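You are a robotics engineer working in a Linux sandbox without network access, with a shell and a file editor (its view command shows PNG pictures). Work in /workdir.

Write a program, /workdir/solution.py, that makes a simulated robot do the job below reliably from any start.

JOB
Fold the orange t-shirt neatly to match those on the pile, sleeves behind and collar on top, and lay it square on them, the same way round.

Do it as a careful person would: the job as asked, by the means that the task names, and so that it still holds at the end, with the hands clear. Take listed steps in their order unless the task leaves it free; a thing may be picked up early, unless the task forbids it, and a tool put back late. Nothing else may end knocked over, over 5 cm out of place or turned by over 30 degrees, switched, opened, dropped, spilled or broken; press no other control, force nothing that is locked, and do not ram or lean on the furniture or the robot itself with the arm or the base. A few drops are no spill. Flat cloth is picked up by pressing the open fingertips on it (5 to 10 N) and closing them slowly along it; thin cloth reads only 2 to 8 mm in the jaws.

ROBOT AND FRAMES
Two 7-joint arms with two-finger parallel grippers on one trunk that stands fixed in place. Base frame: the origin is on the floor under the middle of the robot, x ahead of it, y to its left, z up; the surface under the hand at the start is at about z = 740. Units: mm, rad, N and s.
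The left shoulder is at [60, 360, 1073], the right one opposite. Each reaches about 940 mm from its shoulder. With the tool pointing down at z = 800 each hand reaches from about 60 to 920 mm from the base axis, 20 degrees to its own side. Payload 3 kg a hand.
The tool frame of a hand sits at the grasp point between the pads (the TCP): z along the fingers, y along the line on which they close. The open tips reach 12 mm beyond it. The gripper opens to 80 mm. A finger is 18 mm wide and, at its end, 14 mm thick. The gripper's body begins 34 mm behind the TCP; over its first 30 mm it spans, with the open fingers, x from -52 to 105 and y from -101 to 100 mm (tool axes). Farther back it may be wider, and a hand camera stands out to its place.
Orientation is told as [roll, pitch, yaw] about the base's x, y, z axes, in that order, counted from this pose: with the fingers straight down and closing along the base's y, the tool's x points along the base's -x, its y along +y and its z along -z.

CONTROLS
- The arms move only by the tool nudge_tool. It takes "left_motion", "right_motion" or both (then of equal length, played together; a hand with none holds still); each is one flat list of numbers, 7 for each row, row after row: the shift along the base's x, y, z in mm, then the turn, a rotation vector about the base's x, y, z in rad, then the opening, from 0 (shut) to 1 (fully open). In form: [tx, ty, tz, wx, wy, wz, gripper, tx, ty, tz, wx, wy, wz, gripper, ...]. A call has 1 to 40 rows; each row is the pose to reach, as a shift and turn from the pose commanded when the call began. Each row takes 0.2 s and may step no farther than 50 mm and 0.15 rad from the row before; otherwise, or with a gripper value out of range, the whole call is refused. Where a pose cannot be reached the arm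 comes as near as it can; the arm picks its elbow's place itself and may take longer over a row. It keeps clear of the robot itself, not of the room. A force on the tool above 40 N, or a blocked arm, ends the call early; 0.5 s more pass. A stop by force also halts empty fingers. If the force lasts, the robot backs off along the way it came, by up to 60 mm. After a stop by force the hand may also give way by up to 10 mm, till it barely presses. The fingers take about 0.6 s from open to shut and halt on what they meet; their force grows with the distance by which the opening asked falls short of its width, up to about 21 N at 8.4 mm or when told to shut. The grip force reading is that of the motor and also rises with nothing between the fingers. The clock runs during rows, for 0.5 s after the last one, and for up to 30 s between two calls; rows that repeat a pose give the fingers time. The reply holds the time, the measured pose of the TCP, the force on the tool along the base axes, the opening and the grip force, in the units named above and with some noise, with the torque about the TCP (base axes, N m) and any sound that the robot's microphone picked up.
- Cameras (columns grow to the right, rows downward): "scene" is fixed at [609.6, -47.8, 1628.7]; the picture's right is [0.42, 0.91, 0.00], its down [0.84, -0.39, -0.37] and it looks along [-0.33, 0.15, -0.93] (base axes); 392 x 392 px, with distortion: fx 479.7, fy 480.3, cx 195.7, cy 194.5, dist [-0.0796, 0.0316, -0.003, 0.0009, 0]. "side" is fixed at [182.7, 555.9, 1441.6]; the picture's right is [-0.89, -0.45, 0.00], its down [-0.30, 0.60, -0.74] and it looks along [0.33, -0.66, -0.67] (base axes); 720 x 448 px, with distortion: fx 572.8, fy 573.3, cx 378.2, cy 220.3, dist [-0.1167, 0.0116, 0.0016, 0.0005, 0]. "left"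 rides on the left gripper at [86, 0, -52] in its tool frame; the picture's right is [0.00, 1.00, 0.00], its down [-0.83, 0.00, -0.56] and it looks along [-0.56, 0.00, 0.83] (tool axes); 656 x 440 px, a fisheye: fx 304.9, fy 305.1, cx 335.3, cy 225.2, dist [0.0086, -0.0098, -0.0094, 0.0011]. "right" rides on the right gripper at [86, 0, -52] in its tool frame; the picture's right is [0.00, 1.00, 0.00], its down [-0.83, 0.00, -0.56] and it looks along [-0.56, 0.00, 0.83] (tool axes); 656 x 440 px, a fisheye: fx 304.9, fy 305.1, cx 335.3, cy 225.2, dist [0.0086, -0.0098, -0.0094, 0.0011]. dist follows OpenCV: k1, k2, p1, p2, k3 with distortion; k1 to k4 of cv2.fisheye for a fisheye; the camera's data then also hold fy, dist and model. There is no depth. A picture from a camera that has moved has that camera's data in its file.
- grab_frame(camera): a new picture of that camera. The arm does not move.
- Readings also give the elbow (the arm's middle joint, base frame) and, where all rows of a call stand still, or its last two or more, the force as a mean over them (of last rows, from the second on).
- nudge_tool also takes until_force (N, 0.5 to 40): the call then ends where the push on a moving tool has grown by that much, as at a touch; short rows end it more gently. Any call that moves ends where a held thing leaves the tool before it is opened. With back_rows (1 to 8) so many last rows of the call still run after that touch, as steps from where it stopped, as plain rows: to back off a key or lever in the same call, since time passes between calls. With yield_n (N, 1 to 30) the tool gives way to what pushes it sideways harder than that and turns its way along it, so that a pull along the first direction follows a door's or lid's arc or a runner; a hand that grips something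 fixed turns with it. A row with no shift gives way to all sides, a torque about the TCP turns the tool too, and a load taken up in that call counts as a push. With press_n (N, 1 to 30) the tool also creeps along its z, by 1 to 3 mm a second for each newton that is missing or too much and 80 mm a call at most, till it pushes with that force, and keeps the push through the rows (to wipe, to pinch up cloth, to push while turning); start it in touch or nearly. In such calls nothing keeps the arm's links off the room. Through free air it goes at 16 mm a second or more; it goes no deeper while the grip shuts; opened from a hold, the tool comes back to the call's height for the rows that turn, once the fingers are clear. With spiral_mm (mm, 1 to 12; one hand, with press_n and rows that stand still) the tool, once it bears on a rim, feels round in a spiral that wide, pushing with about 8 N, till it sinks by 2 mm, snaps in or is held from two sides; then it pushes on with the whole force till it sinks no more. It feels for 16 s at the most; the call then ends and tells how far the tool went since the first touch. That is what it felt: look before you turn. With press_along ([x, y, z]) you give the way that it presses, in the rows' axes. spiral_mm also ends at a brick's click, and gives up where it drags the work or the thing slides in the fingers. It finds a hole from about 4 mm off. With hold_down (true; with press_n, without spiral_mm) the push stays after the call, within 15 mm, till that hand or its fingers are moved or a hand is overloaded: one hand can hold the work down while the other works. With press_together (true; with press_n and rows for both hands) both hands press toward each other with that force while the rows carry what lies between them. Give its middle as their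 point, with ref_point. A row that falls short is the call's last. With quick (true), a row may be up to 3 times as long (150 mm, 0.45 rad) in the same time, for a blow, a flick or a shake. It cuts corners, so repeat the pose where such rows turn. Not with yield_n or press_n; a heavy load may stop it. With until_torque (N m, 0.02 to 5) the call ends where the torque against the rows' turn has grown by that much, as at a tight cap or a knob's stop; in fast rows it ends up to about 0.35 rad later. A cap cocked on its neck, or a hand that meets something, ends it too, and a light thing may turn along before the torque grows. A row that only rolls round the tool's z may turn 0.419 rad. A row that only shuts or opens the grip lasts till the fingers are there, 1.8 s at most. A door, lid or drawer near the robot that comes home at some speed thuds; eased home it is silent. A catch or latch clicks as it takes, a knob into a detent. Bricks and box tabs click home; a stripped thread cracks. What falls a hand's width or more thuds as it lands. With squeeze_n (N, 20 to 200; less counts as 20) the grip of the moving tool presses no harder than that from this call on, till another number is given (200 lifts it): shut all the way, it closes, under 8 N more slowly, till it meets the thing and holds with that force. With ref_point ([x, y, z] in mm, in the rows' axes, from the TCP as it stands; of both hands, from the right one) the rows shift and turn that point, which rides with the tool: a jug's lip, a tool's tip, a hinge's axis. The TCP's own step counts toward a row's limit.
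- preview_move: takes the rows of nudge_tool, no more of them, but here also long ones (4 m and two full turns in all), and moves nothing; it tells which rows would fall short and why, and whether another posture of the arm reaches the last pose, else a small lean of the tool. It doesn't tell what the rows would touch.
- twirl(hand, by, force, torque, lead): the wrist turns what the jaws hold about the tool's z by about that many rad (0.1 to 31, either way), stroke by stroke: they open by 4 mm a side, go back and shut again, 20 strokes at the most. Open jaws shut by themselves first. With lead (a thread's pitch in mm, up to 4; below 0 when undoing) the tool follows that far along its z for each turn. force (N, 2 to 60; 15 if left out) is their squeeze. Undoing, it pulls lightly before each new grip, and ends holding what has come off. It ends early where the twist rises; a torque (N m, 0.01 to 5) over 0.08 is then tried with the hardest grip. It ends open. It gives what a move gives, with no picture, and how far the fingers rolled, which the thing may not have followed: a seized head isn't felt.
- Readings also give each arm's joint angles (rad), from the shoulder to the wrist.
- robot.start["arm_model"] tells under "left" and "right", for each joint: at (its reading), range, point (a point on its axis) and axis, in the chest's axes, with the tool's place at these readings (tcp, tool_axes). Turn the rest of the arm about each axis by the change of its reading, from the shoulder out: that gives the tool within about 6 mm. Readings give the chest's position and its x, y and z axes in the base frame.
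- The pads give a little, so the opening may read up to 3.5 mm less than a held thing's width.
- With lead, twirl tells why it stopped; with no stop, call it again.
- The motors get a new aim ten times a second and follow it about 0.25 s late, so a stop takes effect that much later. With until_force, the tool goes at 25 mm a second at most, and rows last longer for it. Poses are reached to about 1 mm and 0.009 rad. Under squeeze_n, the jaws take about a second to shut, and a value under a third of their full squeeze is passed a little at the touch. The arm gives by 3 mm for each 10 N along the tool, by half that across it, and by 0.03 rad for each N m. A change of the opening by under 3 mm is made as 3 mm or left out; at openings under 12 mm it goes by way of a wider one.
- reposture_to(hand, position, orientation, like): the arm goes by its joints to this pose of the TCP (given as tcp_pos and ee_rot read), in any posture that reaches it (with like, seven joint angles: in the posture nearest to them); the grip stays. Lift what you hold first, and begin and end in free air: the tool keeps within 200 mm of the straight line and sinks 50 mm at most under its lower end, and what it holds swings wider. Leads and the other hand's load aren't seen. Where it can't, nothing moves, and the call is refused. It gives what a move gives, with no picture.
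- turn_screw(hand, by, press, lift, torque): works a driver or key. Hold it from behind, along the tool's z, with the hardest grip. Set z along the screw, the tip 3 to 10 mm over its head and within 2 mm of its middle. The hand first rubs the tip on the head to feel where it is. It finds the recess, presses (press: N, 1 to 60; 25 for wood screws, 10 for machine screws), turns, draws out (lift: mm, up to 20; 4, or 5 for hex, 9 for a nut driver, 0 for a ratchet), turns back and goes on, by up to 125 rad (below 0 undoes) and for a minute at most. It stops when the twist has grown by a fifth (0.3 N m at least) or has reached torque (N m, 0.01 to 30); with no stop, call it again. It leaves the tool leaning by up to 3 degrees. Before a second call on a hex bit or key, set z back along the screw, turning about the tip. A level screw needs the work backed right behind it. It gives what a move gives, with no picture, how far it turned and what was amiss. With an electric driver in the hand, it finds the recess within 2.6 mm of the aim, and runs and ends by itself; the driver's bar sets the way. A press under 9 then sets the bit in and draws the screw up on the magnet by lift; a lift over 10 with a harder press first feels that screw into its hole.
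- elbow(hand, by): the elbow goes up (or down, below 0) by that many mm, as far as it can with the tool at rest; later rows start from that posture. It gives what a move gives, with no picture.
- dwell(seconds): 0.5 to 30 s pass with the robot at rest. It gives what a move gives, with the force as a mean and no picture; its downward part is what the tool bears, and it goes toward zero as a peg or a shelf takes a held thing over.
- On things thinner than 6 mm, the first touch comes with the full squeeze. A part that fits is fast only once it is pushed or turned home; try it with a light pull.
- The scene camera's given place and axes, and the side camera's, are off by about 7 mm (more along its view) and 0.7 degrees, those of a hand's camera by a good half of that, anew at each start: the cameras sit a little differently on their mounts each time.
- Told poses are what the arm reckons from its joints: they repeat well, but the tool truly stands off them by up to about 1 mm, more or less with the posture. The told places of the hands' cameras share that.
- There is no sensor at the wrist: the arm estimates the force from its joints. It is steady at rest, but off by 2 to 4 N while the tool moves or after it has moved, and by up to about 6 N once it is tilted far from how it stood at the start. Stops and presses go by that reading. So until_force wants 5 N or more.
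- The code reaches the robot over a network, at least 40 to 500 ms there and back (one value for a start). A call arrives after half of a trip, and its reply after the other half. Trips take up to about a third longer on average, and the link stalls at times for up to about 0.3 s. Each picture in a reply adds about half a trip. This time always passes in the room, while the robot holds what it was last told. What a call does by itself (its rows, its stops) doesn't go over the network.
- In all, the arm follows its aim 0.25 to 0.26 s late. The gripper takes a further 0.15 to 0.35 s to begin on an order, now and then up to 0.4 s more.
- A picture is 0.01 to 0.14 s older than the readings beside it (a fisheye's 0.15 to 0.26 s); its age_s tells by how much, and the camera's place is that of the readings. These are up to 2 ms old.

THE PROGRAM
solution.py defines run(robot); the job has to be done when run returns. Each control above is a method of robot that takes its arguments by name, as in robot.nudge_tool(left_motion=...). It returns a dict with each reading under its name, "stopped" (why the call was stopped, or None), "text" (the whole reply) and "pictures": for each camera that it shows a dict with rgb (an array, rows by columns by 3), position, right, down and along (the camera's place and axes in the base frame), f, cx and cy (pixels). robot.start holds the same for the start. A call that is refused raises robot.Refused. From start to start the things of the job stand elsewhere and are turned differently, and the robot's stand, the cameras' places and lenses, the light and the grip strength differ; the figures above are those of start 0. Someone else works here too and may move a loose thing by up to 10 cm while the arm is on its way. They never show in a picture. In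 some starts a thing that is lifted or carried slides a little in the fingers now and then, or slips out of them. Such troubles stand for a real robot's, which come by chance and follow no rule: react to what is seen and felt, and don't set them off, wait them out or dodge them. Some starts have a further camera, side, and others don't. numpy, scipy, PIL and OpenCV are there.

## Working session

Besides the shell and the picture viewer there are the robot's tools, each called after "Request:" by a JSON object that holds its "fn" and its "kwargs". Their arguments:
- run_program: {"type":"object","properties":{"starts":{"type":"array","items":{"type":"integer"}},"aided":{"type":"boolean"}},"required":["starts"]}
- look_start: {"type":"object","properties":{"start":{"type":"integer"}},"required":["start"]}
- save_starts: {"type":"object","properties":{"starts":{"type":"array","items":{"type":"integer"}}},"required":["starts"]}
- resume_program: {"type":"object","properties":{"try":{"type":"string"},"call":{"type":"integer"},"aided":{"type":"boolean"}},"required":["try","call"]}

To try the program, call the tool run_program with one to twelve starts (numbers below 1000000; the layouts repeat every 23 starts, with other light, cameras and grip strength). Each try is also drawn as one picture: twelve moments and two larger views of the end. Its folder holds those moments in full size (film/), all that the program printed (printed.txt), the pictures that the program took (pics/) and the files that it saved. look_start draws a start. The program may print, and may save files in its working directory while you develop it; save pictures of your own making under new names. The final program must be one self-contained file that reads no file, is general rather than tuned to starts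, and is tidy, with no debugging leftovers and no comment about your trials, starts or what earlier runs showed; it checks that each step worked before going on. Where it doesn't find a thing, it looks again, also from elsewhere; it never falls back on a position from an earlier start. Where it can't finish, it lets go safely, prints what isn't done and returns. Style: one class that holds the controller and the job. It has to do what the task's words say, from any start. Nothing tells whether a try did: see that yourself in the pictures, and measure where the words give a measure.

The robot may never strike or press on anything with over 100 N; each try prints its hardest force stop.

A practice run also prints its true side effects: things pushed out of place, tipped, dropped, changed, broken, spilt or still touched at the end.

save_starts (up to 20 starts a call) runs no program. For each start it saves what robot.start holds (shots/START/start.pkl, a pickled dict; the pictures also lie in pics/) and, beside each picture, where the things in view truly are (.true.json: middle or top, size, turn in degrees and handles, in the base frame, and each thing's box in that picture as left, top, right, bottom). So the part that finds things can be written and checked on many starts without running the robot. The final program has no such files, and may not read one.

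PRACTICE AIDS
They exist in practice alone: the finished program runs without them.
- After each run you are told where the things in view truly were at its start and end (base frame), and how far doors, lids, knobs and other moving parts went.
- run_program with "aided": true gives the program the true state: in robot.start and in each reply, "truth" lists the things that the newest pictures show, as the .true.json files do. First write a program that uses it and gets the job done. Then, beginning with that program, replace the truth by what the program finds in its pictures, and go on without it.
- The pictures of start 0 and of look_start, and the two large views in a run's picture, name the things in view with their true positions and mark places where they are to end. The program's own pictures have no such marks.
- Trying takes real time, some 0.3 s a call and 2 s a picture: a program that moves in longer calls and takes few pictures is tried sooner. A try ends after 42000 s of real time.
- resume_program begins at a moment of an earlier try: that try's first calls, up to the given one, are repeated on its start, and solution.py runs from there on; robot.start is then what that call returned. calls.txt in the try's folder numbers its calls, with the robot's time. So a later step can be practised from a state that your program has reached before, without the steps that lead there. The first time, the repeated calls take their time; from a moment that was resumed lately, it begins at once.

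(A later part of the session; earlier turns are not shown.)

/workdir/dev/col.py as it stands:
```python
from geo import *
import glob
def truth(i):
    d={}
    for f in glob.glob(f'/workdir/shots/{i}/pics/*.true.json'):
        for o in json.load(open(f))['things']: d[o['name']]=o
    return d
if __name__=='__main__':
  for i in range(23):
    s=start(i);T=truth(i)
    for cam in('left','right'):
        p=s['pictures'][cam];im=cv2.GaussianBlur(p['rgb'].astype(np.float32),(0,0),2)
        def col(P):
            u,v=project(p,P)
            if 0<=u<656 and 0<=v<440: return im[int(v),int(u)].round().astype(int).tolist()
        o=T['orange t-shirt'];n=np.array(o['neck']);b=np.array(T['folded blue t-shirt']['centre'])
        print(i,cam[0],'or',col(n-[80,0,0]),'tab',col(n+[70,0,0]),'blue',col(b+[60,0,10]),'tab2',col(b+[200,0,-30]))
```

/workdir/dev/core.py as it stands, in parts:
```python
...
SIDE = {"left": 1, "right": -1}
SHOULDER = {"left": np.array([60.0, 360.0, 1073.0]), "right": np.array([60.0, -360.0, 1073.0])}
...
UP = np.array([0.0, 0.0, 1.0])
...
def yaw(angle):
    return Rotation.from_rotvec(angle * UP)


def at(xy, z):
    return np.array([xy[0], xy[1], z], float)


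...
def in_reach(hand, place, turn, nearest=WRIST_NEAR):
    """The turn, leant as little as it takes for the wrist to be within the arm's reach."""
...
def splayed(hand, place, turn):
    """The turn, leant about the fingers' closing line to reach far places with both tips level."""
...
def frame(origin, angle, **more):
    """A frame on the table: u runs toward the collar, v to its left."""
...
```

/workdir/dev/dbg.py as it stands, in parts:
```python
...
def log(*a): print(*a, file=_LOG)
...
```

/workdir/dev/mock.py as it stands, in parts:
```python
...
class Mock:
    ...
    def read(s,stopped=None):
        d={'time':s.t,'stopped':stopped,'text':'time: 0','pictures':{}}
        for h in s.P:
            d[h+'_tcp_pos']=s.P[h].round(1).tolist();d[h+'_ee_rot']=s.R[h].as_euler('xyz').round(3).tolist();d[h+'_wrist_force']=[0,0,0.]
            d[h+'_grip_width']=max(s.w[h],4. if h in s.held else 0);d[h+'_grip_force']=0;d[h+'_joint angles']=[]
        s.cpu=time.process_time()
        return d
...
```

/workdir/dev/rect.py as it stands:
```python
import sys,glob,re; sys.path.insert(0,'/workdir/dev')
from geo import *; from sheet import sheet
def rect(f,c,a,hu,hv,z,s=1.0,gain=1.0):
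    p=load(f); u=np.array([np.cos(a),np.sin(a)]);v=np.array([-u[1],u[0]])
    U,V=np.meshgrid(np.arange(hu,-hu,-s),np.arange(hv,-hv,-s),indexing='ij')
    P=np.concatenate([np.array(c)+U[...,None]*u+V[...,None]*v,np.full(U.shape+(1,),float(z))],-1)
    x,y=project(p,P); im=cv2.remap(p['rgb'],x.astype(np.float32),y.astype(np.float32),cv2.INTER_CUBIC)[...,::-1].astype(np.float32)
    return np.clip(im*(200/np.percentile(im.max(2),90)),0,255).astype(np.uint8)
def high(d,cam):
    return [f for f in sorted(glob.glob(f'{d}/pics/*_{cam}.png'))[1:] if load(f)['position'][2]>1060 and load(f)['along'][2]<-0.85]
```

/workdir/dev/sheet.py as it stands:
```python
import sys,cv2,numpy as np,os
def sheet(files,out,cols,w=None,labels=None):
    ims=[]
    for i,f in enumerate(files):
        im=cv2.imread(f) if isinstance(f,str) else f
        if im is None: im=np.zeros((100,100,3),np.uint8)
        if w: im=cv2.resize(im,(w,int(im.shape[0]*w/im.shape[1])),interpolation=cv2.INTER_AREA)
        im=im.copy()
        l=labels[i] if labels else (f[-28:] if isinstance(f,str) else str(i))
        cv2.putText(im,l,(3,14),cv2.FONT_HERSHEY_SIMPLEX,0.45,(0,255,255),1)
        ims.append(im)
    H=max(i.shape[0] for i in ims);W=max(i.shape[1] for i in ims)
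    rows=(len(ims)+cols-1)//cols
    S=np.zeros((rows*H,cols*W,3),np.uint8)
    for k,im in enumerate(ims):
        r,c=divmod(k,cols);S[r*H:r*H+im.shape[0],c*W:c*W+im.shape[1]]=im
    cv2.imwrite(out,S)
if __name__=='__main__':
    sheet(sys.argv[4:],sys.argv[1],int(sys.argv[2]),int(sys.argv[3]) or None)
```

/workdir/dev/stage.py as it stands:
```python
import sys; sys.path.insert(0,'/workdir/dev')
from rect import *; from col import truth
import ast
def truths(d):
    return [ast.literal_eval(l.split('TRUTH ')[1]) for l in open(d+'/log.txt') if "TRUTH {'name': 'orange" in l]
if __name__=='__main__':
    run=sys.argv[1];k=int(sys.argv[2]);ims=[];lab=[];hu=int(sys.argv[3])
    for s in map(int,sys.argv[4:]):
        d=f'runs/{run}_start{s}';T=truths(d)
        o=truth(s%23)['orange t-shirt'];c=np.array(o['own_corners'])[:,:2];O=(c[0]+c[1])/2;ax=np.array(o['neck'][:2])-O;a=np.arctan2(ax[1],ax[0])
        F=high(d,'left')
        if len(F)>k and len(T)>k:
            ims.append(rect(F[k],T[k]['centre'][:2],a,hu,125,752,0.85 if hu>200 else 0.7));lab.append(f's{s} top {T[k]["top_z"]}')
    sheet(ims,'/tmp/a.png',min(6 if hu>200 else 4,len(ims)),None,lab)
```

View /tmp/a.png

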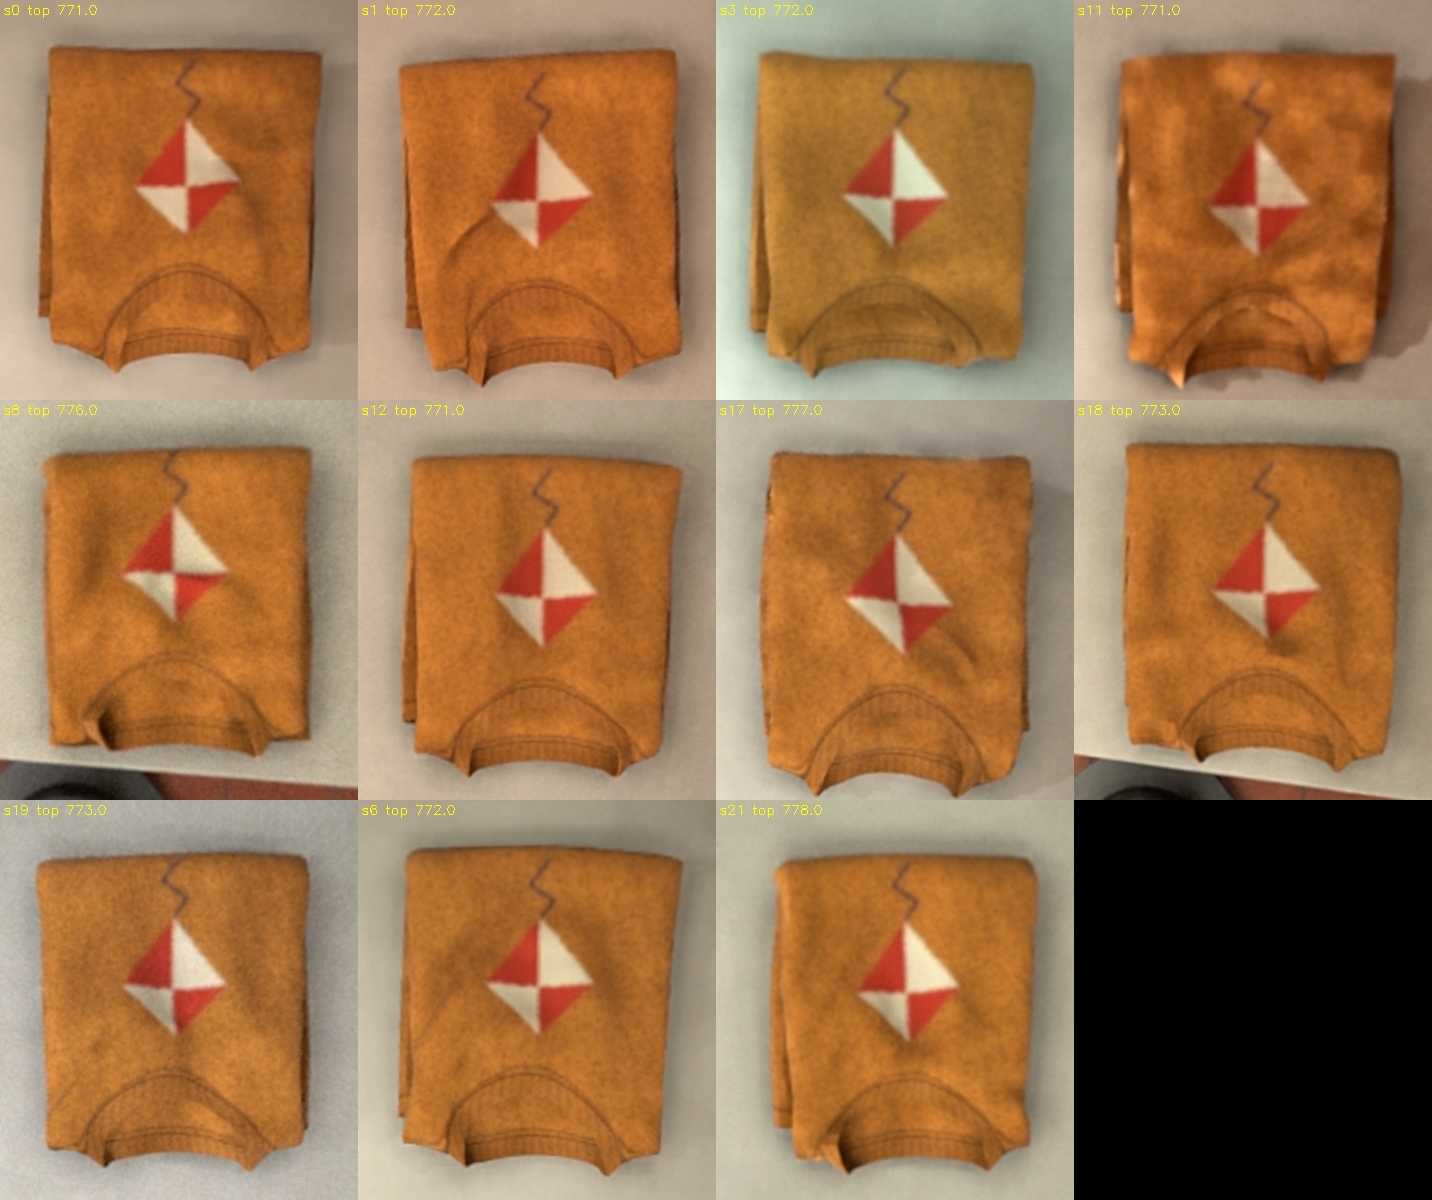

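```bash
cd /workdir && cat > dev/shear.py <<'E'
import sys; sys.path.insert(0,'/workdir/dev')
from stage import *
def m(t):
    K=np.array(t['corners'])[:,:2];n=np.array(t['neck'][:2]);H=np.array(t['own_corners'])[:2,:2]
    K=K[np.argsort(-np.linalg.norm(K-n,axis=1))];f=K[:2].mean(0);e=K[0]-K[1];u=np.array([-e[1],e[0]])/np.linalg.norm(e);u*=np.sign(u@(n-f));A=np.array([u,[-u[1],u[0]]])
    return A@(n-f),A@(H.mean(0)-f),np.linalg.norm(e)
run=sys.argv[1]
for s in map(int,sys.argv[2:]):
    d=f'runs/{run}_start{s}';T=truths(d);a=m(T[3]);b=m(T[-1])
    L=open(d+'/log.txt').read().split('\n');i=[k for k,l in enumerate(L) if 'pinched' in l]
    print(s,'pre neck',a[0].round(),'hem',a[1].round(),'n-h',(a[0]-a[1]).round(),'| post neck',b[0].round(),'hem',b[1].round(),'n-h',(b[0]-b[1]).round(),'| shear',(b[0]-b[1]-a[0]+a[1]).round(), 'w',a[2].round(),b[2].round())
    print('     ',[l.strip()[6:-4] for l in L[i[2]-8:] if 'drift' in l])
E
python3 dev/shear.py 011 0 1 3 11 8 12 17 18 19 6 21; grep -v TRUTH runs/011_start8/log.txt | sed -n 42,110p | cut -c1-260
```

```text
0 pre neck [213.   7.] hem [187.  -4.] n-h [26. 10.] | post neck [210.  -5.] hem [189.  -7.] n-h [21.  2.] | shear [-5. -8.] w 189.0 183.0
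      ['left [ 5.2 -1.8] 1.0', 'right [ 7.8 -0.1] 1.0', 'left [-7.1  4.6] 1.0', 'right [-7.8 -0.4] 0.5', 'right [5.3 3.7] 1.1', 'right [ 5.8 -1.8] 2.9']
1 pre neck [212.   3.] hem [182.  -1.] n-h [29.  4.] | post neck [211.  -8.] hem [185.  -6.] n-h [26. -2.] | shear [-3. -6.] w 189.0 181.0
      ['left [ 8.8 -4. ] 1.0', 'right [ 8.3 -3. ] 1.3', 'left [-2.5  5.1] 0.5', 'right [-0.2 -3.7] 0.', 'right [4.9 0.8] 0.9', 'right [ 5.4 -2. ] 3.3']
3 pre neck [208.  -2.] hem [188.  -3.] n-h [19.  1.] | post neck [206. -10.] hem [191.  -3.] n-h [15. -7.] | shear [-5. -8.] w 189.0 178.0
      ['left [13.2  2.1] 1.2', 'right [14.2  0.9] 1.1', 'left [-0.4  2.9] 0.7', 'right [ 2.1 -6.3] 1.1', 'right [5.4 4.2] 1.5', 'right [ 4.4 -3.9] 2.0']
11 pre neck [214.  -3.] hem [174.  -0.] n-h [41. -2.] | post neck [214.  -9.] hem [176.  -2.] n-h [39. -7.] | shear [-2. -5.] w 188.0 178.0
      ['left [10.8  4.6] 1.3', 'right [10.7  9.6] 1.6', 'left [5.8 9.2] 0.8', 'right [6.1 3.5] 0.', 'right [5.2 2.5] 1.7', 'right [ 3.4 -5.3] 2.5']
8 pre neck [194. -13.] hem [191.  -8.] n-h [ 3. -5.] | post neck [195. -16.] hem [202.  -4.] n-h [ -6. -12.] | shear [-10.  -7.] w 183.0 179.0
      ['left [3.5 1.1] 1.7', 'right [8.5 1.2] 0.7', 'left [-14.6  -7.8] 1.3', 'right [ -9.5 -13.7] 1.5', 'right [3.3 3.9] 1.4', 'right [4.5 0.7] 2.8']
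12 pre neck [206.   3.] hem [183.  -3.] n-h [23.  6.] | post neck [207.  -0.] hem [189.   1.] n-h [19. -1.] | shear [-5. -7.] w 188.0 183.0
      ['left [ 6.8 -0.2] 0.9', 'right [ 7.7 -1.6] 1.0', 'left [-4.3  8.6] 0.9', 'right [-3.4 -2.7] 1.4', 'right [ 8.1 -4.2] 0.6', 'right [ 7.1 -1.9] 2.2']
17 pre neck [213.   3.] hem [184.   8.] n-h [29. -5.] | post neck [209.  -9.] hem [188.  14.] n-h [ 21. -23.] | shear [ -9. -18.] w 165.0 160.0
      ['left [10.1  7.4] 0.7', 'right [3.8 4.1] 1.7', 'left [ 9.  -8.5] 1.', 'right [22.6 -9. ] 1.0', 'right [0.8 8.8] 1.3', 'right [5.1 1.4] 2.2']
18 pre neck [208.   2.] hem [181.  -2.] n-h [27.  5.] | post neck [211.  -2.] hem [184.  -4.] n-h [26.  1.] | shear [-1. -3.] w 188.0 185.0
      ['left [-0.7 -2.1] 1.4', 'right [-3.5  4.5] 1.7', 'left [-12.8  -0.6] 1.9', 'right [-8.6 -2.2] 0.6', 'right [4.6 5.3] 2.4', 'right [ 3.6 -2.5] 2.9']
19 pre neck [204.  -4.] hem [192.  -1.] n-h [12. -4.] | post neck [204. -15.] hem [196.  -4.] n-h [  8. -11.] | shear [-4. -7.] w 188.0 180.0
      ['left [ 3.9 -2.3] 0.9', 'right [ 5.5 -0.6] 1.2', 'left [-9.4  1.4] 1.2', 'right [-6.5 -5.2] 1.6', 'right [ 5.2 -1.7] 1.0', 'right [5.6 0.9] 2.4']
6 pre neck [207.   5.] hem [184.   3.] n-h [23.  2.] | post neck [205.  -1.] hem [185.   4.] n-h [20. -5.] | shear [-3. -7.] w 188.0 181.0
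      ['left [ 0.4 -3. ] 0.7', 'right [1.1 0.7] 1.1', 'left [-14.5   7.1] 0.8', 'right [-10.6   0.8] 1.1', 'right [ 2.6 -2.3] 0.9', 'right [ 5.3 -0.5] 2.5']
21 pre neck [206.  -7.] hem [185. -12.] n-h [22.  5.] | post neck [201. -10.] hem [187.  -6.] n-h [13. -4.] | shear [-9. -9.] w 174.0 177.0
      ['left [5.6 2.4] 1.4', 'right [6.4 2.7] 1.2', 'left [-11.5   5.2] 1.1', 'right [-9.1  0.5] 1.7', 'right [2.1 8.4] 2.3', 'right [ 6.7 -1.9] 2.9']
#35 t=70.9 real=1788 rows=7  | l [354.5, -85.1, 816.6] r[-6, 0, 3] Fz-3.0 w25.6 g0 j[0.7, 0.4, 0.3, 2.3, -0.2, 0.3, 1.1] | r [634.8, 6.6, 823.2] r[-5, 3, 34] Fz-0.6 w25.6 g0 j[0.2, 0.8, 0.4, 1.6, -0.5, 0.9, 0.3]
#37 t=75.4 real=1802 rows=17  | l [498.5, -15.0, 1135.5] r[0, 10, 0] Fz-3.5 w79.9 g0 j[0.4, 0.2, 0.3, 1.7, 0.1, 1.4, 0.7] | r [502.6, -346.8, 975.5] r[0, 0, 0] Fz0.6 w79.9 g0 j[-0.3, -0.2, 0.4, 2.5, 0.1, 0.8, -0.0]
#38 grab_frame {'camera': 'left'}
   survey {'origin': [336.8, -84.5], 'angle': 4.2, 'length': 434.9, 'width': 178.7, 'taper': -3.9, 'skew': -0.3, 'collar': 4.0, 'jut': 2.6, 'stage': 2} [-13. -15.]
#40 t=80.7 real=1816 rows=19  | l [740.6, 23.3, 802.6] r[-12, -11, -83] Fz-2.3 w48.1 g0 j[0.2, 1.1, 0.4, 1.0, -0.1, 1.1, -1.1] | r [746.0, -130.9, 802.8] r[12, -2, 94] Fz-0.6 w48.1 g0 j[0.0, 1.1, 0.4, 1.1, -0.3, 1.2, -1.2]
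#41 grab_frame {'camera': 'left'}
   drift left [3.5 1.1] 1.7 140
#42 grab_frame {'camera': 'right'}
   drift right [8.5 1.2] 0.7 124
#44 t=83.4 real=1838 rows=3  | l [744.8, 24.7, 761.3] r[-12, -14, -83] Fz1.5 w47.7 g0 j[0.2, 1.2, 0.4, 1.0, -0.1, 1.1, -1.1] | r [754.1, -130.2, 760.1] r[12, -2, 94] Fz5.4 w47.3 g0 j[0.1, 1.2, 0.4, 1.0, -0.3, 1.2, -1.2]
#45 t=89.6 real=2033 rows=26  | l [724.7, 21.2, 756.9] r[-12, -14, -83] Fz6.7 w5.8 g6 j[0.2, 1.2, 0.4, 1.2, -0.1, 0.9, -1.1] | r [731.9, -130.3, 756.0] r[12, -2, 94] Fz7.1 w5.0 g4 j[0.0, 1.1, 0.4, 1.2, -0.3, 1.1, -1.2]
#46 t=92.0 real=2128 rows=5  | l [720.4, 20.0, 758.4] r[-12, -14, -83] Fz-3.6 w5.6 g5 j[0.2, 1.1, 0.4, 1.2, -0.1, 1.0, -1.1] | r [730.5, -130.5, 761.0] r[12, -2, 94] Fz1.5 w2.0 g32 j[0.0, 1.1, 0.4, 1.2, -0.3, 1.1, -1.2]
   pinched left right
#47 grab_frame {'camera': 'left'}
#48 grab_frame {'camera': 'right'}
#50 t=94.6 real=2226 rows=3  | l [768.5, 22.9, 759.6] r[0, -4, -85] Fz-0.2 w5.4 g4 j[0.3, 1.2, 0.3, 1.0, -0.2, 1.0, -1.0] | r [778.8, -126.8, 761.8] r[0, -3, 94] Fz1.9 w2.0 g32 j[0.0, 1.1, 0.4, 1.2, -0.4, 0.9, -1.2]
#51 t=99.1 real=2395 rows=15  | l [454.4, -0.9, 836.4] r[7, -3, -86] Fz-2.9 w3.1 g32 j[0.5, 0.4, 0.3, 2.3, -0.4, 0.4, -0.5] | r [463.6, -150.6, 835.3] r[-6, -3, 95] Fz-0.5 w2.0 g32 j[-0.1, 0.2, 0.5, 2.6, -0.4, 0.2, -0.9]
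#52 grab_frame {'camera': 'left'}
   drift left [-14.6  -7.8] 1.3 102
#53 grab_frame {'camera': 'right'}
   drift right [ -9.5 -13.7] 1.5 109
#54 t=102.8 real=2544 rows=8  | l [347.4, -18.5, 770.6] r[12, -3, -87] Fz0.0 w3.1 g32 j[0.9, 0.4, -0.1, 2.5, -0.8, 0.1, 0.2] | r [356.8, -167.7, 767.2] r[-11, -3, 95] Fz2.4 w2.0 g31 j[0.4, 0.4, -0.0, 2.6, -2.1, 0.0, 0.8]
   laid left right
#55 grab_frame {'camera': 'left'}
#56 grab_frame {'camera': 'right'}
#57 t=105.0 real=2647 rows=1  | l [347.5, -18.6, 769.9] r[12, -3, -87] Fz-0.9 w26.1 g0 j[0.9, 0.4, -0.1, 2.5, -0.8, 0.1, 0.2] | r [356.7, -167.7, 767.4] r[-11, -3, 95] Fz1.0 w25.9 g0 j[0.4, 0.4, -0.0, 2.6, -2.1, 0.0, 0.8]
#58 t=107.7 real=2724 rows=7  | l [302.8, -21.8, 825.2] r[12, -3, -87] Fz-3.5 w26.1 g0 j[0.9, 0.2, 0.0, 2.6, -0.7, 0.2, 0.1] | r [312.2, -172.0, 821.7] r[-4, 1, 95] Fz-1.2 w25.9 g0 j[0.6, -0.0, -0.1, 3.0, -0.4, 0.1, -0.7]
#60 t=112.5 real=2739 rows=19  | l [446.9, -35.9, 1028.0] r[0, 14, 0] Fz-2.7 w79.9 g0 j[0.7, 0.2, 0.0, 1.9, 0.2, 1.2, 0.7] | r [611.4, -467.5, 1039.6] r[1, 19, 0] Fz-0.8 w79.6 g0 j[0.2, 0.3, -0.4, 1.7, 0.0, 1.5, -0.2]
#61 grab_frame {'camera': 'left'}
   survey {'origin': [534.4, -73.6], 'angle': 185.9, 'length': 208.1, 'width': 178.4, 'taper': 2.0, 'skew': -0.8, 'collar': 3.4, 'jut': 3.3, 'stage': 3} [-19.  -8.]
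#62 grab_frame {'camera': 'right'}
pile {'origin': [502.5, -513.6], 'angle': 25.7, 'length': 214.3, 'width': 175.0, 'taper': 15.7, 'skew': 0.8, 'collar': -0.2, 'jut': 1.6}
#63 t=116.2 real=2752 rows=10  | l [479.8, 345.7, 999.9] r[0, 0, 0] Fz-1.9 w79.9 g0 j[0.4, -0.3, -0.3, 2.6, -0.1, 0.8, 0.1]
#64 t=121.0 real=2766 rows=20  | r [509.6, -6.0, 802.9] r[8, 0, 137] Fz0.0 w49.7 g0 j[0.5, 0.6, 0.1, 2.0, -0.2, 0.7, -1.6]
#65 grab_frame {'camera': 'right'}
   drift right [3.3 3.9] 1.4 174
#66 t=122.7 real=2792 rows=2  | r [512.5, -2.6, 767.9] r[8, 0, 137] Fz-0.8 w49.7 g0 j[0.5, 0.6, 0.1, 2.0, -0.2, 0.7, -1.6]
#67 t=129.2 real=3092 rows=26  | r [497.6, -19.4, 758.9] r[8, 0, 137] Fz7.7 w6.7 g32 j[0.5, 0.6, 0.1, 2.1, -0.2, 0.6, -1.6]
#68 t=131.1 real=3232 rows=5  | r [496.3, -20.2, 762.9] r[8, 0, 137] Fz0.4 w6.7 g32 j[0.5, 0.6, 0.1, 2.1, -0.2, 0.6, -1.6]
   pinched right
#69 grab_frame {'camera': 'right'}
#70 t=132.7 real=3319 rows=2  | r [486.9, -31.1, 798.0] r[0, 0, 137] Fz-1.2 w6.7 g32 j[0.5, 0.5, 0.2, 2.2, -0.2, 0.4, -1.6]
#71 t=140.2 real=3732 rows=33  | r [704.5, -330.0, 844.9] r[0, 0, -17] Fz-0.8 w6.1 g32 j[0.4, 0.6, -0.4, 1.8, 0.3, 0.7, 0.1]
#72 grab_frame {'camera': 'right'}
   drift right [4.5 0.7] 2.8 209
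#73 t=144.1 real=3837 rows=13  | r [547.3, -576.4, 805.4] r[0, 0, -23] Fz2.0 w6.1 g32 j[0.1, 0.5, -0.4, 2.2, 0.5, 0.5, -0.3]
   laid right
#74 grab_frame {'camera': 'right'}
#75 t=146.5 real=3902 rows=4  | r [540.2, -593.8, 805.3] r[0, 0, -23] Fz-0.4 w44.3 g0 j[0.0, 0.5, -0.4, 2.2, 0.5, 0.5, -0.4]
#76 t=147.9 real=3930 rows=3  | r [535.7, -603.5, 874.5] r[0, 0, -23] Fz-0.5 w44.1 g0 j[0.1, 0.3, -0.6, 2.3, 0.3, 0.6, -0.3]
#77 t=150.1 real=3935 rows=7  | r [611.9, -468.8, 1038.6] r[0, 19, 0] Fz1.0 w79.9 g0 j[0.3, 0.3, -0.5, 1.7, 0.1, 1.5, -0.3]
#78 grab_frame {'camera': 'right'}
done {'origin': [499.3, -532.6], 'angle': 24.8, 'length': 215.4, 'width': 185.9, 'taper': 12.5, 'skew': 1.1, 'collar': -10.1, 'jut': 2.9} [-11.10105215 -15.66884432]
```

```bash
cd /workdir && grep -v TRUTH runs/011_start17/log.txt | sed -n 38,95p | cut -c1-250; ls runs/011_start17/pics | grep png | tr '\n' ' '; python3 - <<'E'
import sys,glob; sys.path.insert(0,'/workdir/dev')
from sheet import sheet
F=sorted(glob.glob('/workdir/runs/011_start17/pics/*t.png'))
F=[f for f in F if int(f.split('/')[-1][:3])>=38]
sheet(F[:12],'/tmp/a.png',3,480)
E
```

```text
#34 grab_frame {'camera': 'left'}
   survey {'origin': [313.7, -64.1], 'angle': 18.9, 'length': 446.4, 'width': 178.8, 'taper': -5.4, 'skew': -0.1, 'collar': 1.3, 'jut': 2.2, 'stage': 2} [ -7. -13.]
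#36 t=61.7 real=1407 rows=22  | l [689.4, 143.3, 807.2] r[-8, -3, -71] Fz-0.1 w44.0 g0 j[0.0, 0.8, 0.3, 1.7, -0.1, 0.8, -0.9] | r [739.2, -3.3, 801.6] r[8, -27, 105] Fz2.3 w44.0 g0 j[-0.0, 1.3, 0.8, 0.9, -0.4, 1.2, -1.4]
#37 grab_frame {'camera': 'left'}
   drift left [10.1  7.4] 0.7 140
#38 grab_frame {'camera': 'right'}
   drift right [3.8 4.1] 1.7 171
#40 t=63.4 real=1435 rows=3  | l [698.9, 151.4, 763.4] r[-8, -3, -71] Fz0.5 w44.0 g0 j[0.0, 0.9, 0.3, 1.6, -0.1, 0.8, -0.9] | r [742.3, 0.7, 758.2] r[4, -28, 107] Fz1.0 w44.0 g0 j[-0.0, 1.4, 0.8, 0.9, -0.4, 1.0, -1.5]
#41 t=69.5 real=1644 rows=26  | l [680.6, 143.7, 755.3] r[-8, -3, -70] Fz6.8 w7.0 g3 j[0.1, 0.9, 0.3, 1.7, -0.2, 0.7, -0.9] | r [723.5, -2.0, 758.2] r[3, -28, 107] Fz8.6 w3.4 g23 j[-0.1, 1.3, 0.8, 1.1, -0.4, 0.9, -1.4]
#42 t=71.6 real=1722 rows=5  | l [679.0, 143.3, 759.3] r[-8, -3, -71] Fz0.2 w4.1 g23 j[0.0, 0.8, 0.3, 1.7, -0.1, 0.7, -0.9] | r [721.7, -2.1, 762.1] r[4, -28, 107] Fz0.0 w3.4 g23 j[-0.1, 1.3, 0.8, 1.2, -0.4, 0.9, -1.4]
   pinched left right
#43 grab_frame {'camera': 'left'}
#44 grab_frame {'camera': 'right'}
#46 t=73.4 real=1792 rows=5  | l [746.4, 166.7, 759.7] r[0, -3, -71] Fz0.7 w4.1 g23 j[0.1, 0.9, 0.2, 1.5, -0.2, 0.7, -0.9] | r [789.5, 20.0, 763.1] r[-18, -28, 117] Fz3.1 w3.4 g23 j[-0.0, 1.4, 0.8, 1.0, -0.4, 0.7, -1.6]
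#47 t=77.3 real=1937 rows=16  | l [431.5, 56.1, 837.7] r[6, -3, -72] Fz1.6 w4.0 g23 j[0.4, 0.2, 0.3, 2.5, -0.4, 0.3, -0.2] | r [478.5, -85.9, 837.2] r[-6, -3, 110] Fz1.9 w3.4 g23 j[-0.2, 0.4, 0.7, 2.4, -0.6, 0.4, -0.9]
#48 grab_frame {'camera': 'left'}
   drift left [ 9.  -8.5] 1.1 82
#49 grab_frame {'camera': 'right'}
   drift right [22.6 -9. ] 1.0 102
#50 t=80.0 real=2063 rows=8  | l [352.8, 13.4, 767.2] r[11, -3, -72] Fz2.8 w4.1 g23 j[0.8, 0.4, -0.0, 2.5, -0.9, 0.2, 0.5] | r [400.9, -126.5, 767.2] r[-11, -3, 110] Fz5.1 w3.5 g23 j[0.2, 0.4, 0.1, 2.5, -1.6, 0.0, 0.0]
   laid left right
#51 grab_frame {'camera': 'left'}
#52 grab_frame {'camera': 'right'}
#53 t=81.3 real=2135 rows=1  | l [352.8, 13.9, 766.0] r[11, -3, -72] Fz0.9 w26.2 g0 j[0.8, 0.4, -0.0, 2.5, -0.9, 0.2, 0.5] | r [400.4, -127.3, 766.0] r[-11, -3, 109] Fz2.1 w25.4 g0 j[0.2, 0.4, 0.1, 2.5, -1.6, 0.0, 0.1]
#54 t=83.6 real=2219 rows=7  | l [309.8, -0.7, 821.5] r[11, -3, -72] Fz0.8 w26.2 g0 j[0.8, 0.2, 0.1, 2.6, -0.7, 0.3, 0.4] | r [358.1, -141.9, 820.7] r[-11, -3, 109] Fz1.6 w25.4 g0 j[0.2, 0.1, 0.2, 2.8, -1.1, -0.0, -0.4]
#56 t=89.9 real=2237 rows=22  | l [438.2, 21.2, 1024.9] r[0, 15, 0] Fz-0.3 w79.4 g0 j[0.6, 0.0, 0.1, 2.1, 0.2, 1.2, 0.6] | r [385.5, -430.2, 1038.4] r[0, 19, 0] Fz-0.1 w79.6 g0 j[-0.4, -0.4, 0.2, 2.5, 0.0, 1.3, -0.2]
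#57 grab_frame {'camera': 'left'}
   survey {'origin': [556.0, -7.7], 'angle': 198.0, 'length': 226.0, 'width': 177.1, 'taper': -0.7, 'skew': 1.0, 'collar': -3.6, 'jut': 2.3, 'stage': 3} [  6. -21.]
#58 grab_frame {'camera': 'right'}
pile {'origin': [271.1, -458.0], 'angle': 15.0, 'length': 212.9, 'width': 173.9, 'taper': 15.8, 'skew': 0.5, 'collar': 2.4, 'jut': 1.9}
#59 t=92.7 real=2249 rows=10  | l [478.6, 412.3, 996.0] r[-1, 0, 0] Fz1.5 w79.4 g0 j[0.2, -0.3, -0.3, 2.6, -0.1, 0.8, -0.0]
#60 t=97.1 real=2264 rows=19  | r [514.0, 58.4, 802.7] r[9, 0, 130] Fz1.0 w49.6 g0 j[0.3, 0.8, 0.5, 1.8, -0.5, 0.9, -1.2]
#61 grab_frame {'camera': 'right'}
   drift right [0.8 8.8] 1.3 147
#62 t=98.2 real=2285 rows=2  | r [515.3, 67.0, 767.2] r[8, 0, 130] Fz2.1 w49.7 g0 j[0.3, 0.8, 0.5, 1.7, -0.5, 0.8, -1.2]
#63 t=104.4 real=2551 rows=26  | r [496.7, 52.5, 758.6] r[8, 0, 130] Fz6.6 w8.8 g8 j[0.3, 0.8, 0.5, 1.8, -0.5, 0.8, -1.2]
#64 t=106.0 real=2626 rows=5  | r [495.8, 51.2, 762.9] r[8, 0, 130] Fz0.9 w8.4 g8 j[0.3, 0.8, 0.5, 1.9, -0.5, 0.8, -1.2]
   pinched right
#65 grab_frame {'camera': 'right'}
#66 t=107.0 real=2673 rows=2  | r [489.9, 37.9, 797.9] r[0, 0, 129] Fz0.8 w8.3 g6 j[0.2, 0.6, 0.5, 2.0, -0.5, 0.6, -1.2]
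#67 t=113.7 real=2969 rows=30  | r [502.5, -314.8, 870.4] r[1, 0, -48] Fz-0.2 w7.8 g6 j[0.2, 0.1, -0.1, 2.6, 0.0, 0.5, 0.9]
#68 grab_frame {'camera': 'right'}
   drift right [5.1 1.4] 2.2 198
#69 t=117.3 real=3144 rows=13  | r [304.9, -528.5, 805.3] r[1, 0, -53] Fz5.4 w7.9 g6 j[-0.1, 0.0, -0.5, 3.0, 0.2, 0.1, 0.1]
   laid right
#70 grab_frame {'camera': 'right'}
#71 t=119.1 real=3287 rows=4  | r [289.1, -540.2, 804.5] r[1, 0, -53] Fz4.3 w44.0 g1 j[-0.1, 0.0, -0.5, 3.0, 0.3, 0.1, 0.1]
#72 t=122.7 real=3445 rows=3  | r [281.2, -545.6, 874.5] r[1, 0, -53] Fz1.3 w43.9 g0 j[1.4, 1.0, -1.8, 3.0, 1.3, 1.0, -0.6]
#73 t=125.0 real=3454 rows=9  | r [388.0, -431.9, 1039.0] r[0, 19, 0] Fz0.6 w79.9 g0 j[1.7, 1.0, -2.0, 2.5, 0.6, 1.6, -0.8]
#74 grab_frame {'camera': 'right'}
done {'origin': [263.3, -466.9], 'angle': 15.2, 'length': 218.9, 'width': 188.5, 'taper': 33.1, 'skew': 4.7, 'collar': -22.6, 'jut': 6.3} [-9.87423159 -6.61672966]
000_left.png 000_right.png 000_scene.png 000_side.png 003_left.png 004_right.png 006_right.png 010_right.png 011_left.png 024_left.png 027_left.png 028_right.png 042_left.png 046_left.png 047_right.png 053_left.png 054_right.png 059_left.png 060_right.png 062_left.png 063_right.png 070_left.png 071_right.png 075_right.png 080_right.png 084_right.png 086_right.png 091_right.png 
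```

View /tmp/a.png

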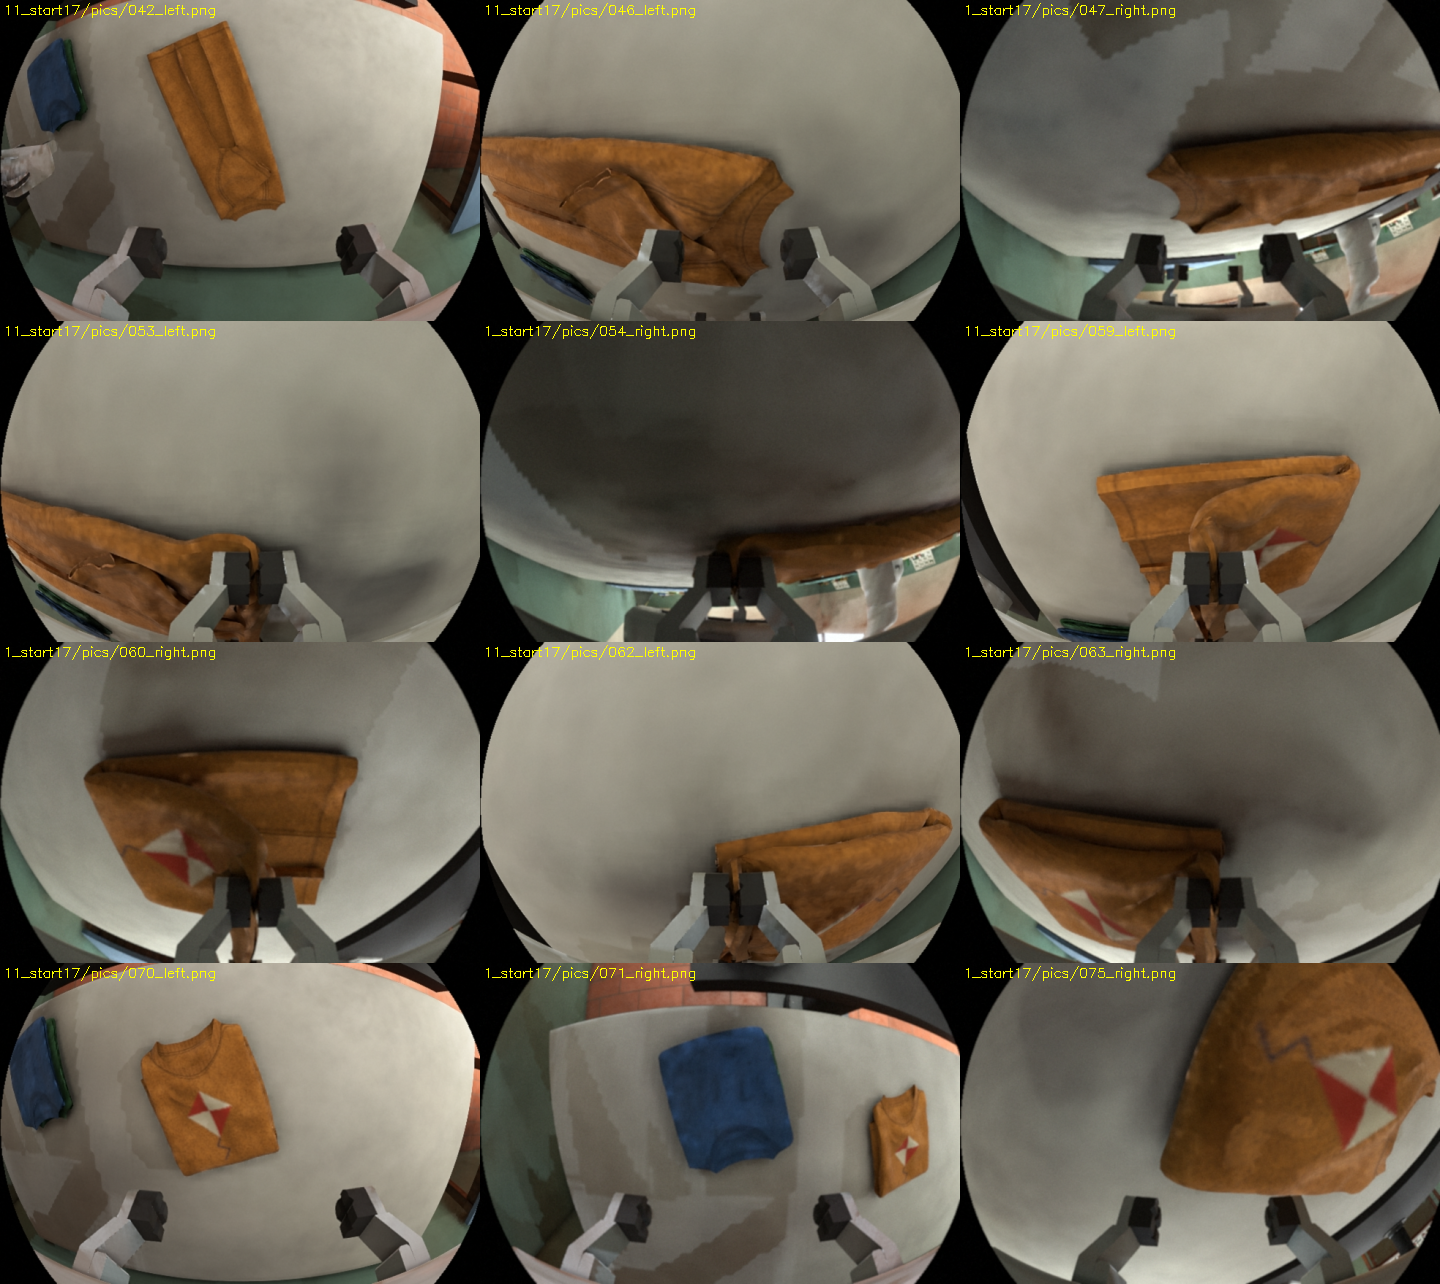

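```bash
cd /workdir && cat > dev/towcal.py <<'E'
import sys; sys.path.insert(0,'/workdir/dev')
from stage import *
import re
def fr(t):
    K=np.array(t['corners'])[:,:2];n=np.array(t['neck'][:2])
    K=K[np.argsort(-np.linalg.norm(K-n,axis=1))];f=K[:2].mean(0);e=K[0]-K[1];u=np.array([-e[1],e[0]])/np.linalg.norm(e);u*=np.sign(u@(n-f));return f,np.array([u,[-u[1],u[0]]])
def pos(L,i):
    while not re.match(r'#\d+ t=',L[i]): i-=1
    return np.array(ast.literal_eval(re.search(r'\| r (\[[^\]]*\])',L[i])[1])[:2])
def F(d):
    a=np.radians(d['angle']);return np.array(d['origin']),np.array([[np.cos(a),np.sin(a)],[-np.sin(a),np.cos(a)]])
run=sys.argv[1]
for s in map(int,sys.argv[2:]):
    d=f'runs/{run}_start{s}';T=truths(d);L=open(d+'/log.txt').read().split('\n')
    i=[k for k,l in enumerate(L) if 'pinched' in l][-1];j=[k for k,l in enumerate(L) if 'laid' in l][-1]
    sv=ast.literal_eval(re.search(r'\{.*\}',[l for l in L if 'survey' in l][-1])[0]);dn=ast.literal_eval(re.search(r'\{.*\}',[l for l in L if l.startswith('done')][-1])[0])
    dr=np.array([float(x) for x in re.search(r'\[(.*?)\]',[l for l in L[:i] if 'drift' in l][-1])[1].split()])
    f,A=fr(T[3]);g,B=fr(T[-1]);o,C=F(sv);p,D=F(dn)
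    a=A@(pos(L,i)-f);b=B@(pos(L,j)-g);c=C@(pos(L,i)-dr-o);e=D@(pos(L,j)-p)
    print(s,'true pinch',a.round(),'rel',b.round(),'| meas pinch',c.round(),'rel',e.round(),'diff',(e-c).round(),'w',sv['width'],sv['length'],dn['length'],L[0][-22:])
E
python3 dev/towcal.py 011 0 1 17 6 21 3 11 8 12 18 19
```

```text
0 true pinch [ 35. -76.] rel [ 23. -80.] | meas pinch [ 42. -72.] rel [ 27. -76.] diff [-14.  -4.] w 188.7 225.6 220.1  0.3839724354387525 55
1 true pinch [ 33. -72.] rel [ 23. -75.] | meas pinch [ 41. -71.] rel [ 27. -69.] diff [-14.   2.] w 187.5 225.0 222.3  0.3839724354387525 65
17 true pinch [ 40. -71.] rel [ 29. -73.] | meas pinch [ 43. -66.] rel [ 24. -70.] diff [-19.  -4.] w 177.1 226.0 218.9  0.3839724354387525 80
6 true pinch [ 34. -66.] rel [ 22. -72.] | meas pinch [ 44. -68.] rel [ 26. -68.] diff [-17.   1.] w 181.6 219.8 221.4  0.3839724354387525 80
21 true pinch [ 34. -75.] rel [ 20. -75.] | meas pinch [ 46. -64.] rel [ 30. -71.] diff [-16.  -8.] w 177.9 219.4 218.8  0.3839724354387525 55
3 true pinch [ 28. -67.] rel [ 22. -71.] | meas pinch [ 34. -62.] rel [ 26. -70.] diff [-8. -8.] w 186.5 217.9 213.5  0.7155849933176751 80
11 true pinch [ 30. -57.] rel [ 23. -66.] | meas pinch [ 37. -59.] rel [ 26. -71.] diff [-11. -12.] w 189.1 228.9 227.8  0.7155849933176751 55
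8 true pinch [ 22. -59.] rel [ 18. -65.] | meas pinch [ 36. -53.] rel [ 25. -60.] diff [-11.  -6.] w 178.4 208.1 215.4  0.7155849933176751 55
12 true pinch [ 23. -51.] rel [ 17. -58.] | meas pinch [ 37. -55.] rel [ 26. -55.] diff [-11.   1.] w 181.7 221.3 223.2  0.7155849933176751 65
18 true pinch [ 24. -64.] rel [ 18. -70.] | meas pinch [ 35. -62.] rel [ 21. -66.] diff [-14.  -4.] w 186.2 221.4 225.4  0.7155849933176751 55
19 true pinch [ 28. -58.] rel [ 17. -67.] | meas pinch [ 35. -58.] rel [ 21. -62.] diff [-14.  -4.] w 180.3 215.6 215.4  0.7155849933176751 55
```

```bash
cd /workdir && python3 - <<'E'
import re
for s in (0,11,17,1,8,18,6,3,12,19,21):
    L=open(f'runs/011_start{s}/log.txt').read().split('\n')
    i=[k for k,l in enumerate(L) if 'pinched' in l][2];j=[k for k,l in enumerate(L) if 'laid' in l][2]
    g=lambda l:re.findall(r'\| ([lr]) \[[^\]]*, ([\d.]+)\] r(\[[^\]]*\]) Fz\S+ w(\S+) g(\S+)',l)
    M=[l for l in L[i-4:j] if re.match(r'#\d+ t=',l)]
    print(s,L[0][8:52]);
    for h in (0,1): print('    ',g(M[1])[h][0],g(M[1])[h][2],' '.join('%s/%s'%g(m)[h][3:] for m in M[1:]))
E
for s in 0 1 3 11 8 12 17 18 19 6 21; do grep -c "TEXT" runs/011_start$s/log.txt; grep "TEXT\|preview" runs/011_start$s/log.txt | cut -c1-200; done
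```

```text
0 0 {'span': 44, 'roll': np.float64(0.13962634
     l [-8, -1, -91] 6.7/4 6.2/4 6.2/4 6.0/4 6.5/4
     r [8, -1, 88] 7.0/5 3.1/21 3.1/21 3.1/21 3.1/21
11 11 {'span': 44, 'roll': np.float64(0.1396263
     l [-7, -4, -80] 2.2/35 2.2/35 2.2/35 2.2/35 2.2/36
     r [8, -4, 99] 3.7/28 3.7/28 3.5/27 3.6/27 3.7/28
17 17 {'span': 44, 'roll': np.float64(0.1396263
     l [-8, -3, -70] 7.0/3 4.1/23 4.1/23 4.0/23 4.1/23
     r [3, -28, 107] 3.4/23 3.4/23 3.4/23 3.4/23 3.5/23
1 1 {'span': 46, 'roll': np.float64(0.10471975
     l [-6, -2, -82] 5.8/8 5.4/7 5.4/7 5.4/6 5.8/8
     r [-11, -32, 103] 1.8/36 1.8/36 1.8/36 1.8/36 1.8/36
8 8 {'span': 48, 'roll': np.float64(0.20943951
     l [-12, -14, -83] 5.8/6 5.6/5 5.4/4 3.1/32 3.1/32
     r [12, -2, 94] 5.0/4 2.0/32 2.0/32 2.0/32 2.0/31
18 18 {'span': 48, 'roll': np.float64(0.2094395
     l [-12, -7, -80] 2.1/41 2.1/41 2.1/41 2.1/41 2.1/41
     r [12, -24, 93] 2.4/41 2.4/41 2.4/41 2.1/41 2.1/41
6 6 {'span': 48, 'roll': np.float64(0.20943951
     l [-11, -2, -90] 2.3/26 2.2/25 2.1/25 2.1/25 2.2/26
     r [13, -25, 83] 2.0/25 2.0/25 2.0/25 2.0/25 2.0/25
3 3 {'span': 42, 'roll': np.float64(0.20943951
     l [-12, -3, -81] 4.2/7 4.2/7 4.2/7 4.4/8
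     r [12, -20, 94] 2.7/30 2.7/30 2.7/30 2.7/30
12 12 {'span': 42, 'roll': np.float64(0.2094395
     l [-12, -3, -89] 4.9/3 2.2/25 2.2/25 2.2/25 2.4/25
     r [12, -3, 90] 6.6/5 2.2/25 2.2/25 2.0/25 2.4/25
19 19 {'span': 42, 'roll': np.float64(0.2094395
     l [-12, -1, -83] 2.1/22 2.1/23 2.1/23 2.1/23 2.1/23
     r [12, -1, 96] 2.2/23 2.1/23 2.1/23 2.1/23 2.2/23
21 21 {'span': 42, 'roll': np.float64(0.2094395
     l [-12, -3, -88] 2.5/36 2.5/36 2.5/36 2.5/36 2.5/36
     r [11, -3, 90] 2.1/36 2.1/36 1.8/35 1.8/36 1.8/36
0
0
1
   TEXT ['stopped in row 21 (left hand): the held thing left the tool; the commanded pose is now the measured one']
1
   TEXT ['stopped in row 21 (left hand): the held thing left the tool; the commanded pose is now the measured one']
2
   TEXT ['stopped in row 9 (left hand): the held thing left the tool; the commanded pose is now the measured one']
   TEXT ['stopped in row 12 (right hand): the held thing left the tool; the commanded pose is now the measured one']
0
0
1
   TEXT ['stopped in row 21 (right hand): the held thing left the tool; the commanded pose is now the measured one']
1
   TEXT ['stopped in row 13 (right hand): the held thing left the tool; the commanded pose is now the measured one']
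0
2
   TEXT ['stopped in row 12 (left hand): the held thing left the tool; the commanded pose is now the measured one']
   TEXT ['stopped in row 10 (right hand): the held thing left the tool; the commanded pose is now the measured one']
```

```bash
cd /workdir && python3 - <<'E'
import sys; sys.path.insert(0,'dev')
import numpy as np, core
from core import *
from col import truth
for FAR in (698,706):
  core.WRIST_FAR=FAR;print(FAR)
  for i in range(23):
    o=truth(i)['orange t-shirt'];k=np.array(o['own_corners'])[:,:2];O=(k[0]+k[1])/2;ax=np.array(o['neck'][:2])-O;a=np.arctan2(ax[1],ax[0]);S=frame(O,a);out=[]
    for hand,side in SIDE.items():
        tips=at(S.world([428-15,side*76]),752)
        turn=Rotation.from_rotvec(0.14*np.cross(UP,at(S.u,0)))*Rotation.from_rotvec(-side*at(S.u,0)*0.04)*yaw(a-side*np.pi/2)
        way=(tips-SHOULDER[hand])[:2];eff=abs(np.sin(np.arctan2(way[1],way[0])-a))
        r=[]
        for t in (turn,splayed(hand,tips,turn)):
            t=in_reach(hand,tips,t);y=t.apply([0,1,0]);y*=np.sign(y[:2]@S.u);x=t.apply([1,0,0])
            r.append('%3.0f/%3.0f'%(np.degrees(np.arcsin(-y[2])),np.degrees(np.arcsin(x[2]))))
        if r[0]!=r[1]: out.append(f'{hand} eff {eff:.2f} plain {r[0]} splay {r[1]}')
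    if out: print('  ',i,*out,sep=' | ')
E
```

```text
698
   | 1 | right eff 0.35 plain -14/ 10 splay -10/ 33
   | 2 | right eff 0.48 plain   3/  5 splay   8/ 16
   | 5 | right eff 0.25 plain   0/  4 splay   4/ 27
   | 6 | right eff 0.52 plain   2/  6 splay   8/ 18
   | 7 | right eff 0.51 plain   1/  7 splay   8/ 21
   | 8 | left eff 0.51 plain   6/  3 splay   8/  6
   | 9 | right eff 0.21 plain -12/  7 splay -12/ 30
   | 17 | right eff 0.16 plain   3/  3 splay   4/ 27
   | 20 | right eff 0.32 plain   8/  2 splay   8/  3
   | 22 | right eff 0.58 plain  -1/  9 splay   8/ 23
706
   | 1 | right eff 0.35 plain -11/  9 splay  -7/ 32
   | 2 | right eff 0.48 plain   5/  4 splay   8/ 10
   | 5 | right eff 0.25 plain   3/  4 splay   6/ 27
   | 6 | right eff 0.52 plain   4/  5 splay   8/ 12
   | 7 | right eff 0.51 plain   3/  5 splay   8/ 15
   | 9 | right eff 0.21 plain  -9/  6 splay  -8/ 30
   | 17 | right eff 0.16 plain   5/  3 splay   7/ 26
   | 22 | right eff 0.58 plain   1/  7 splay   8/ 18
```

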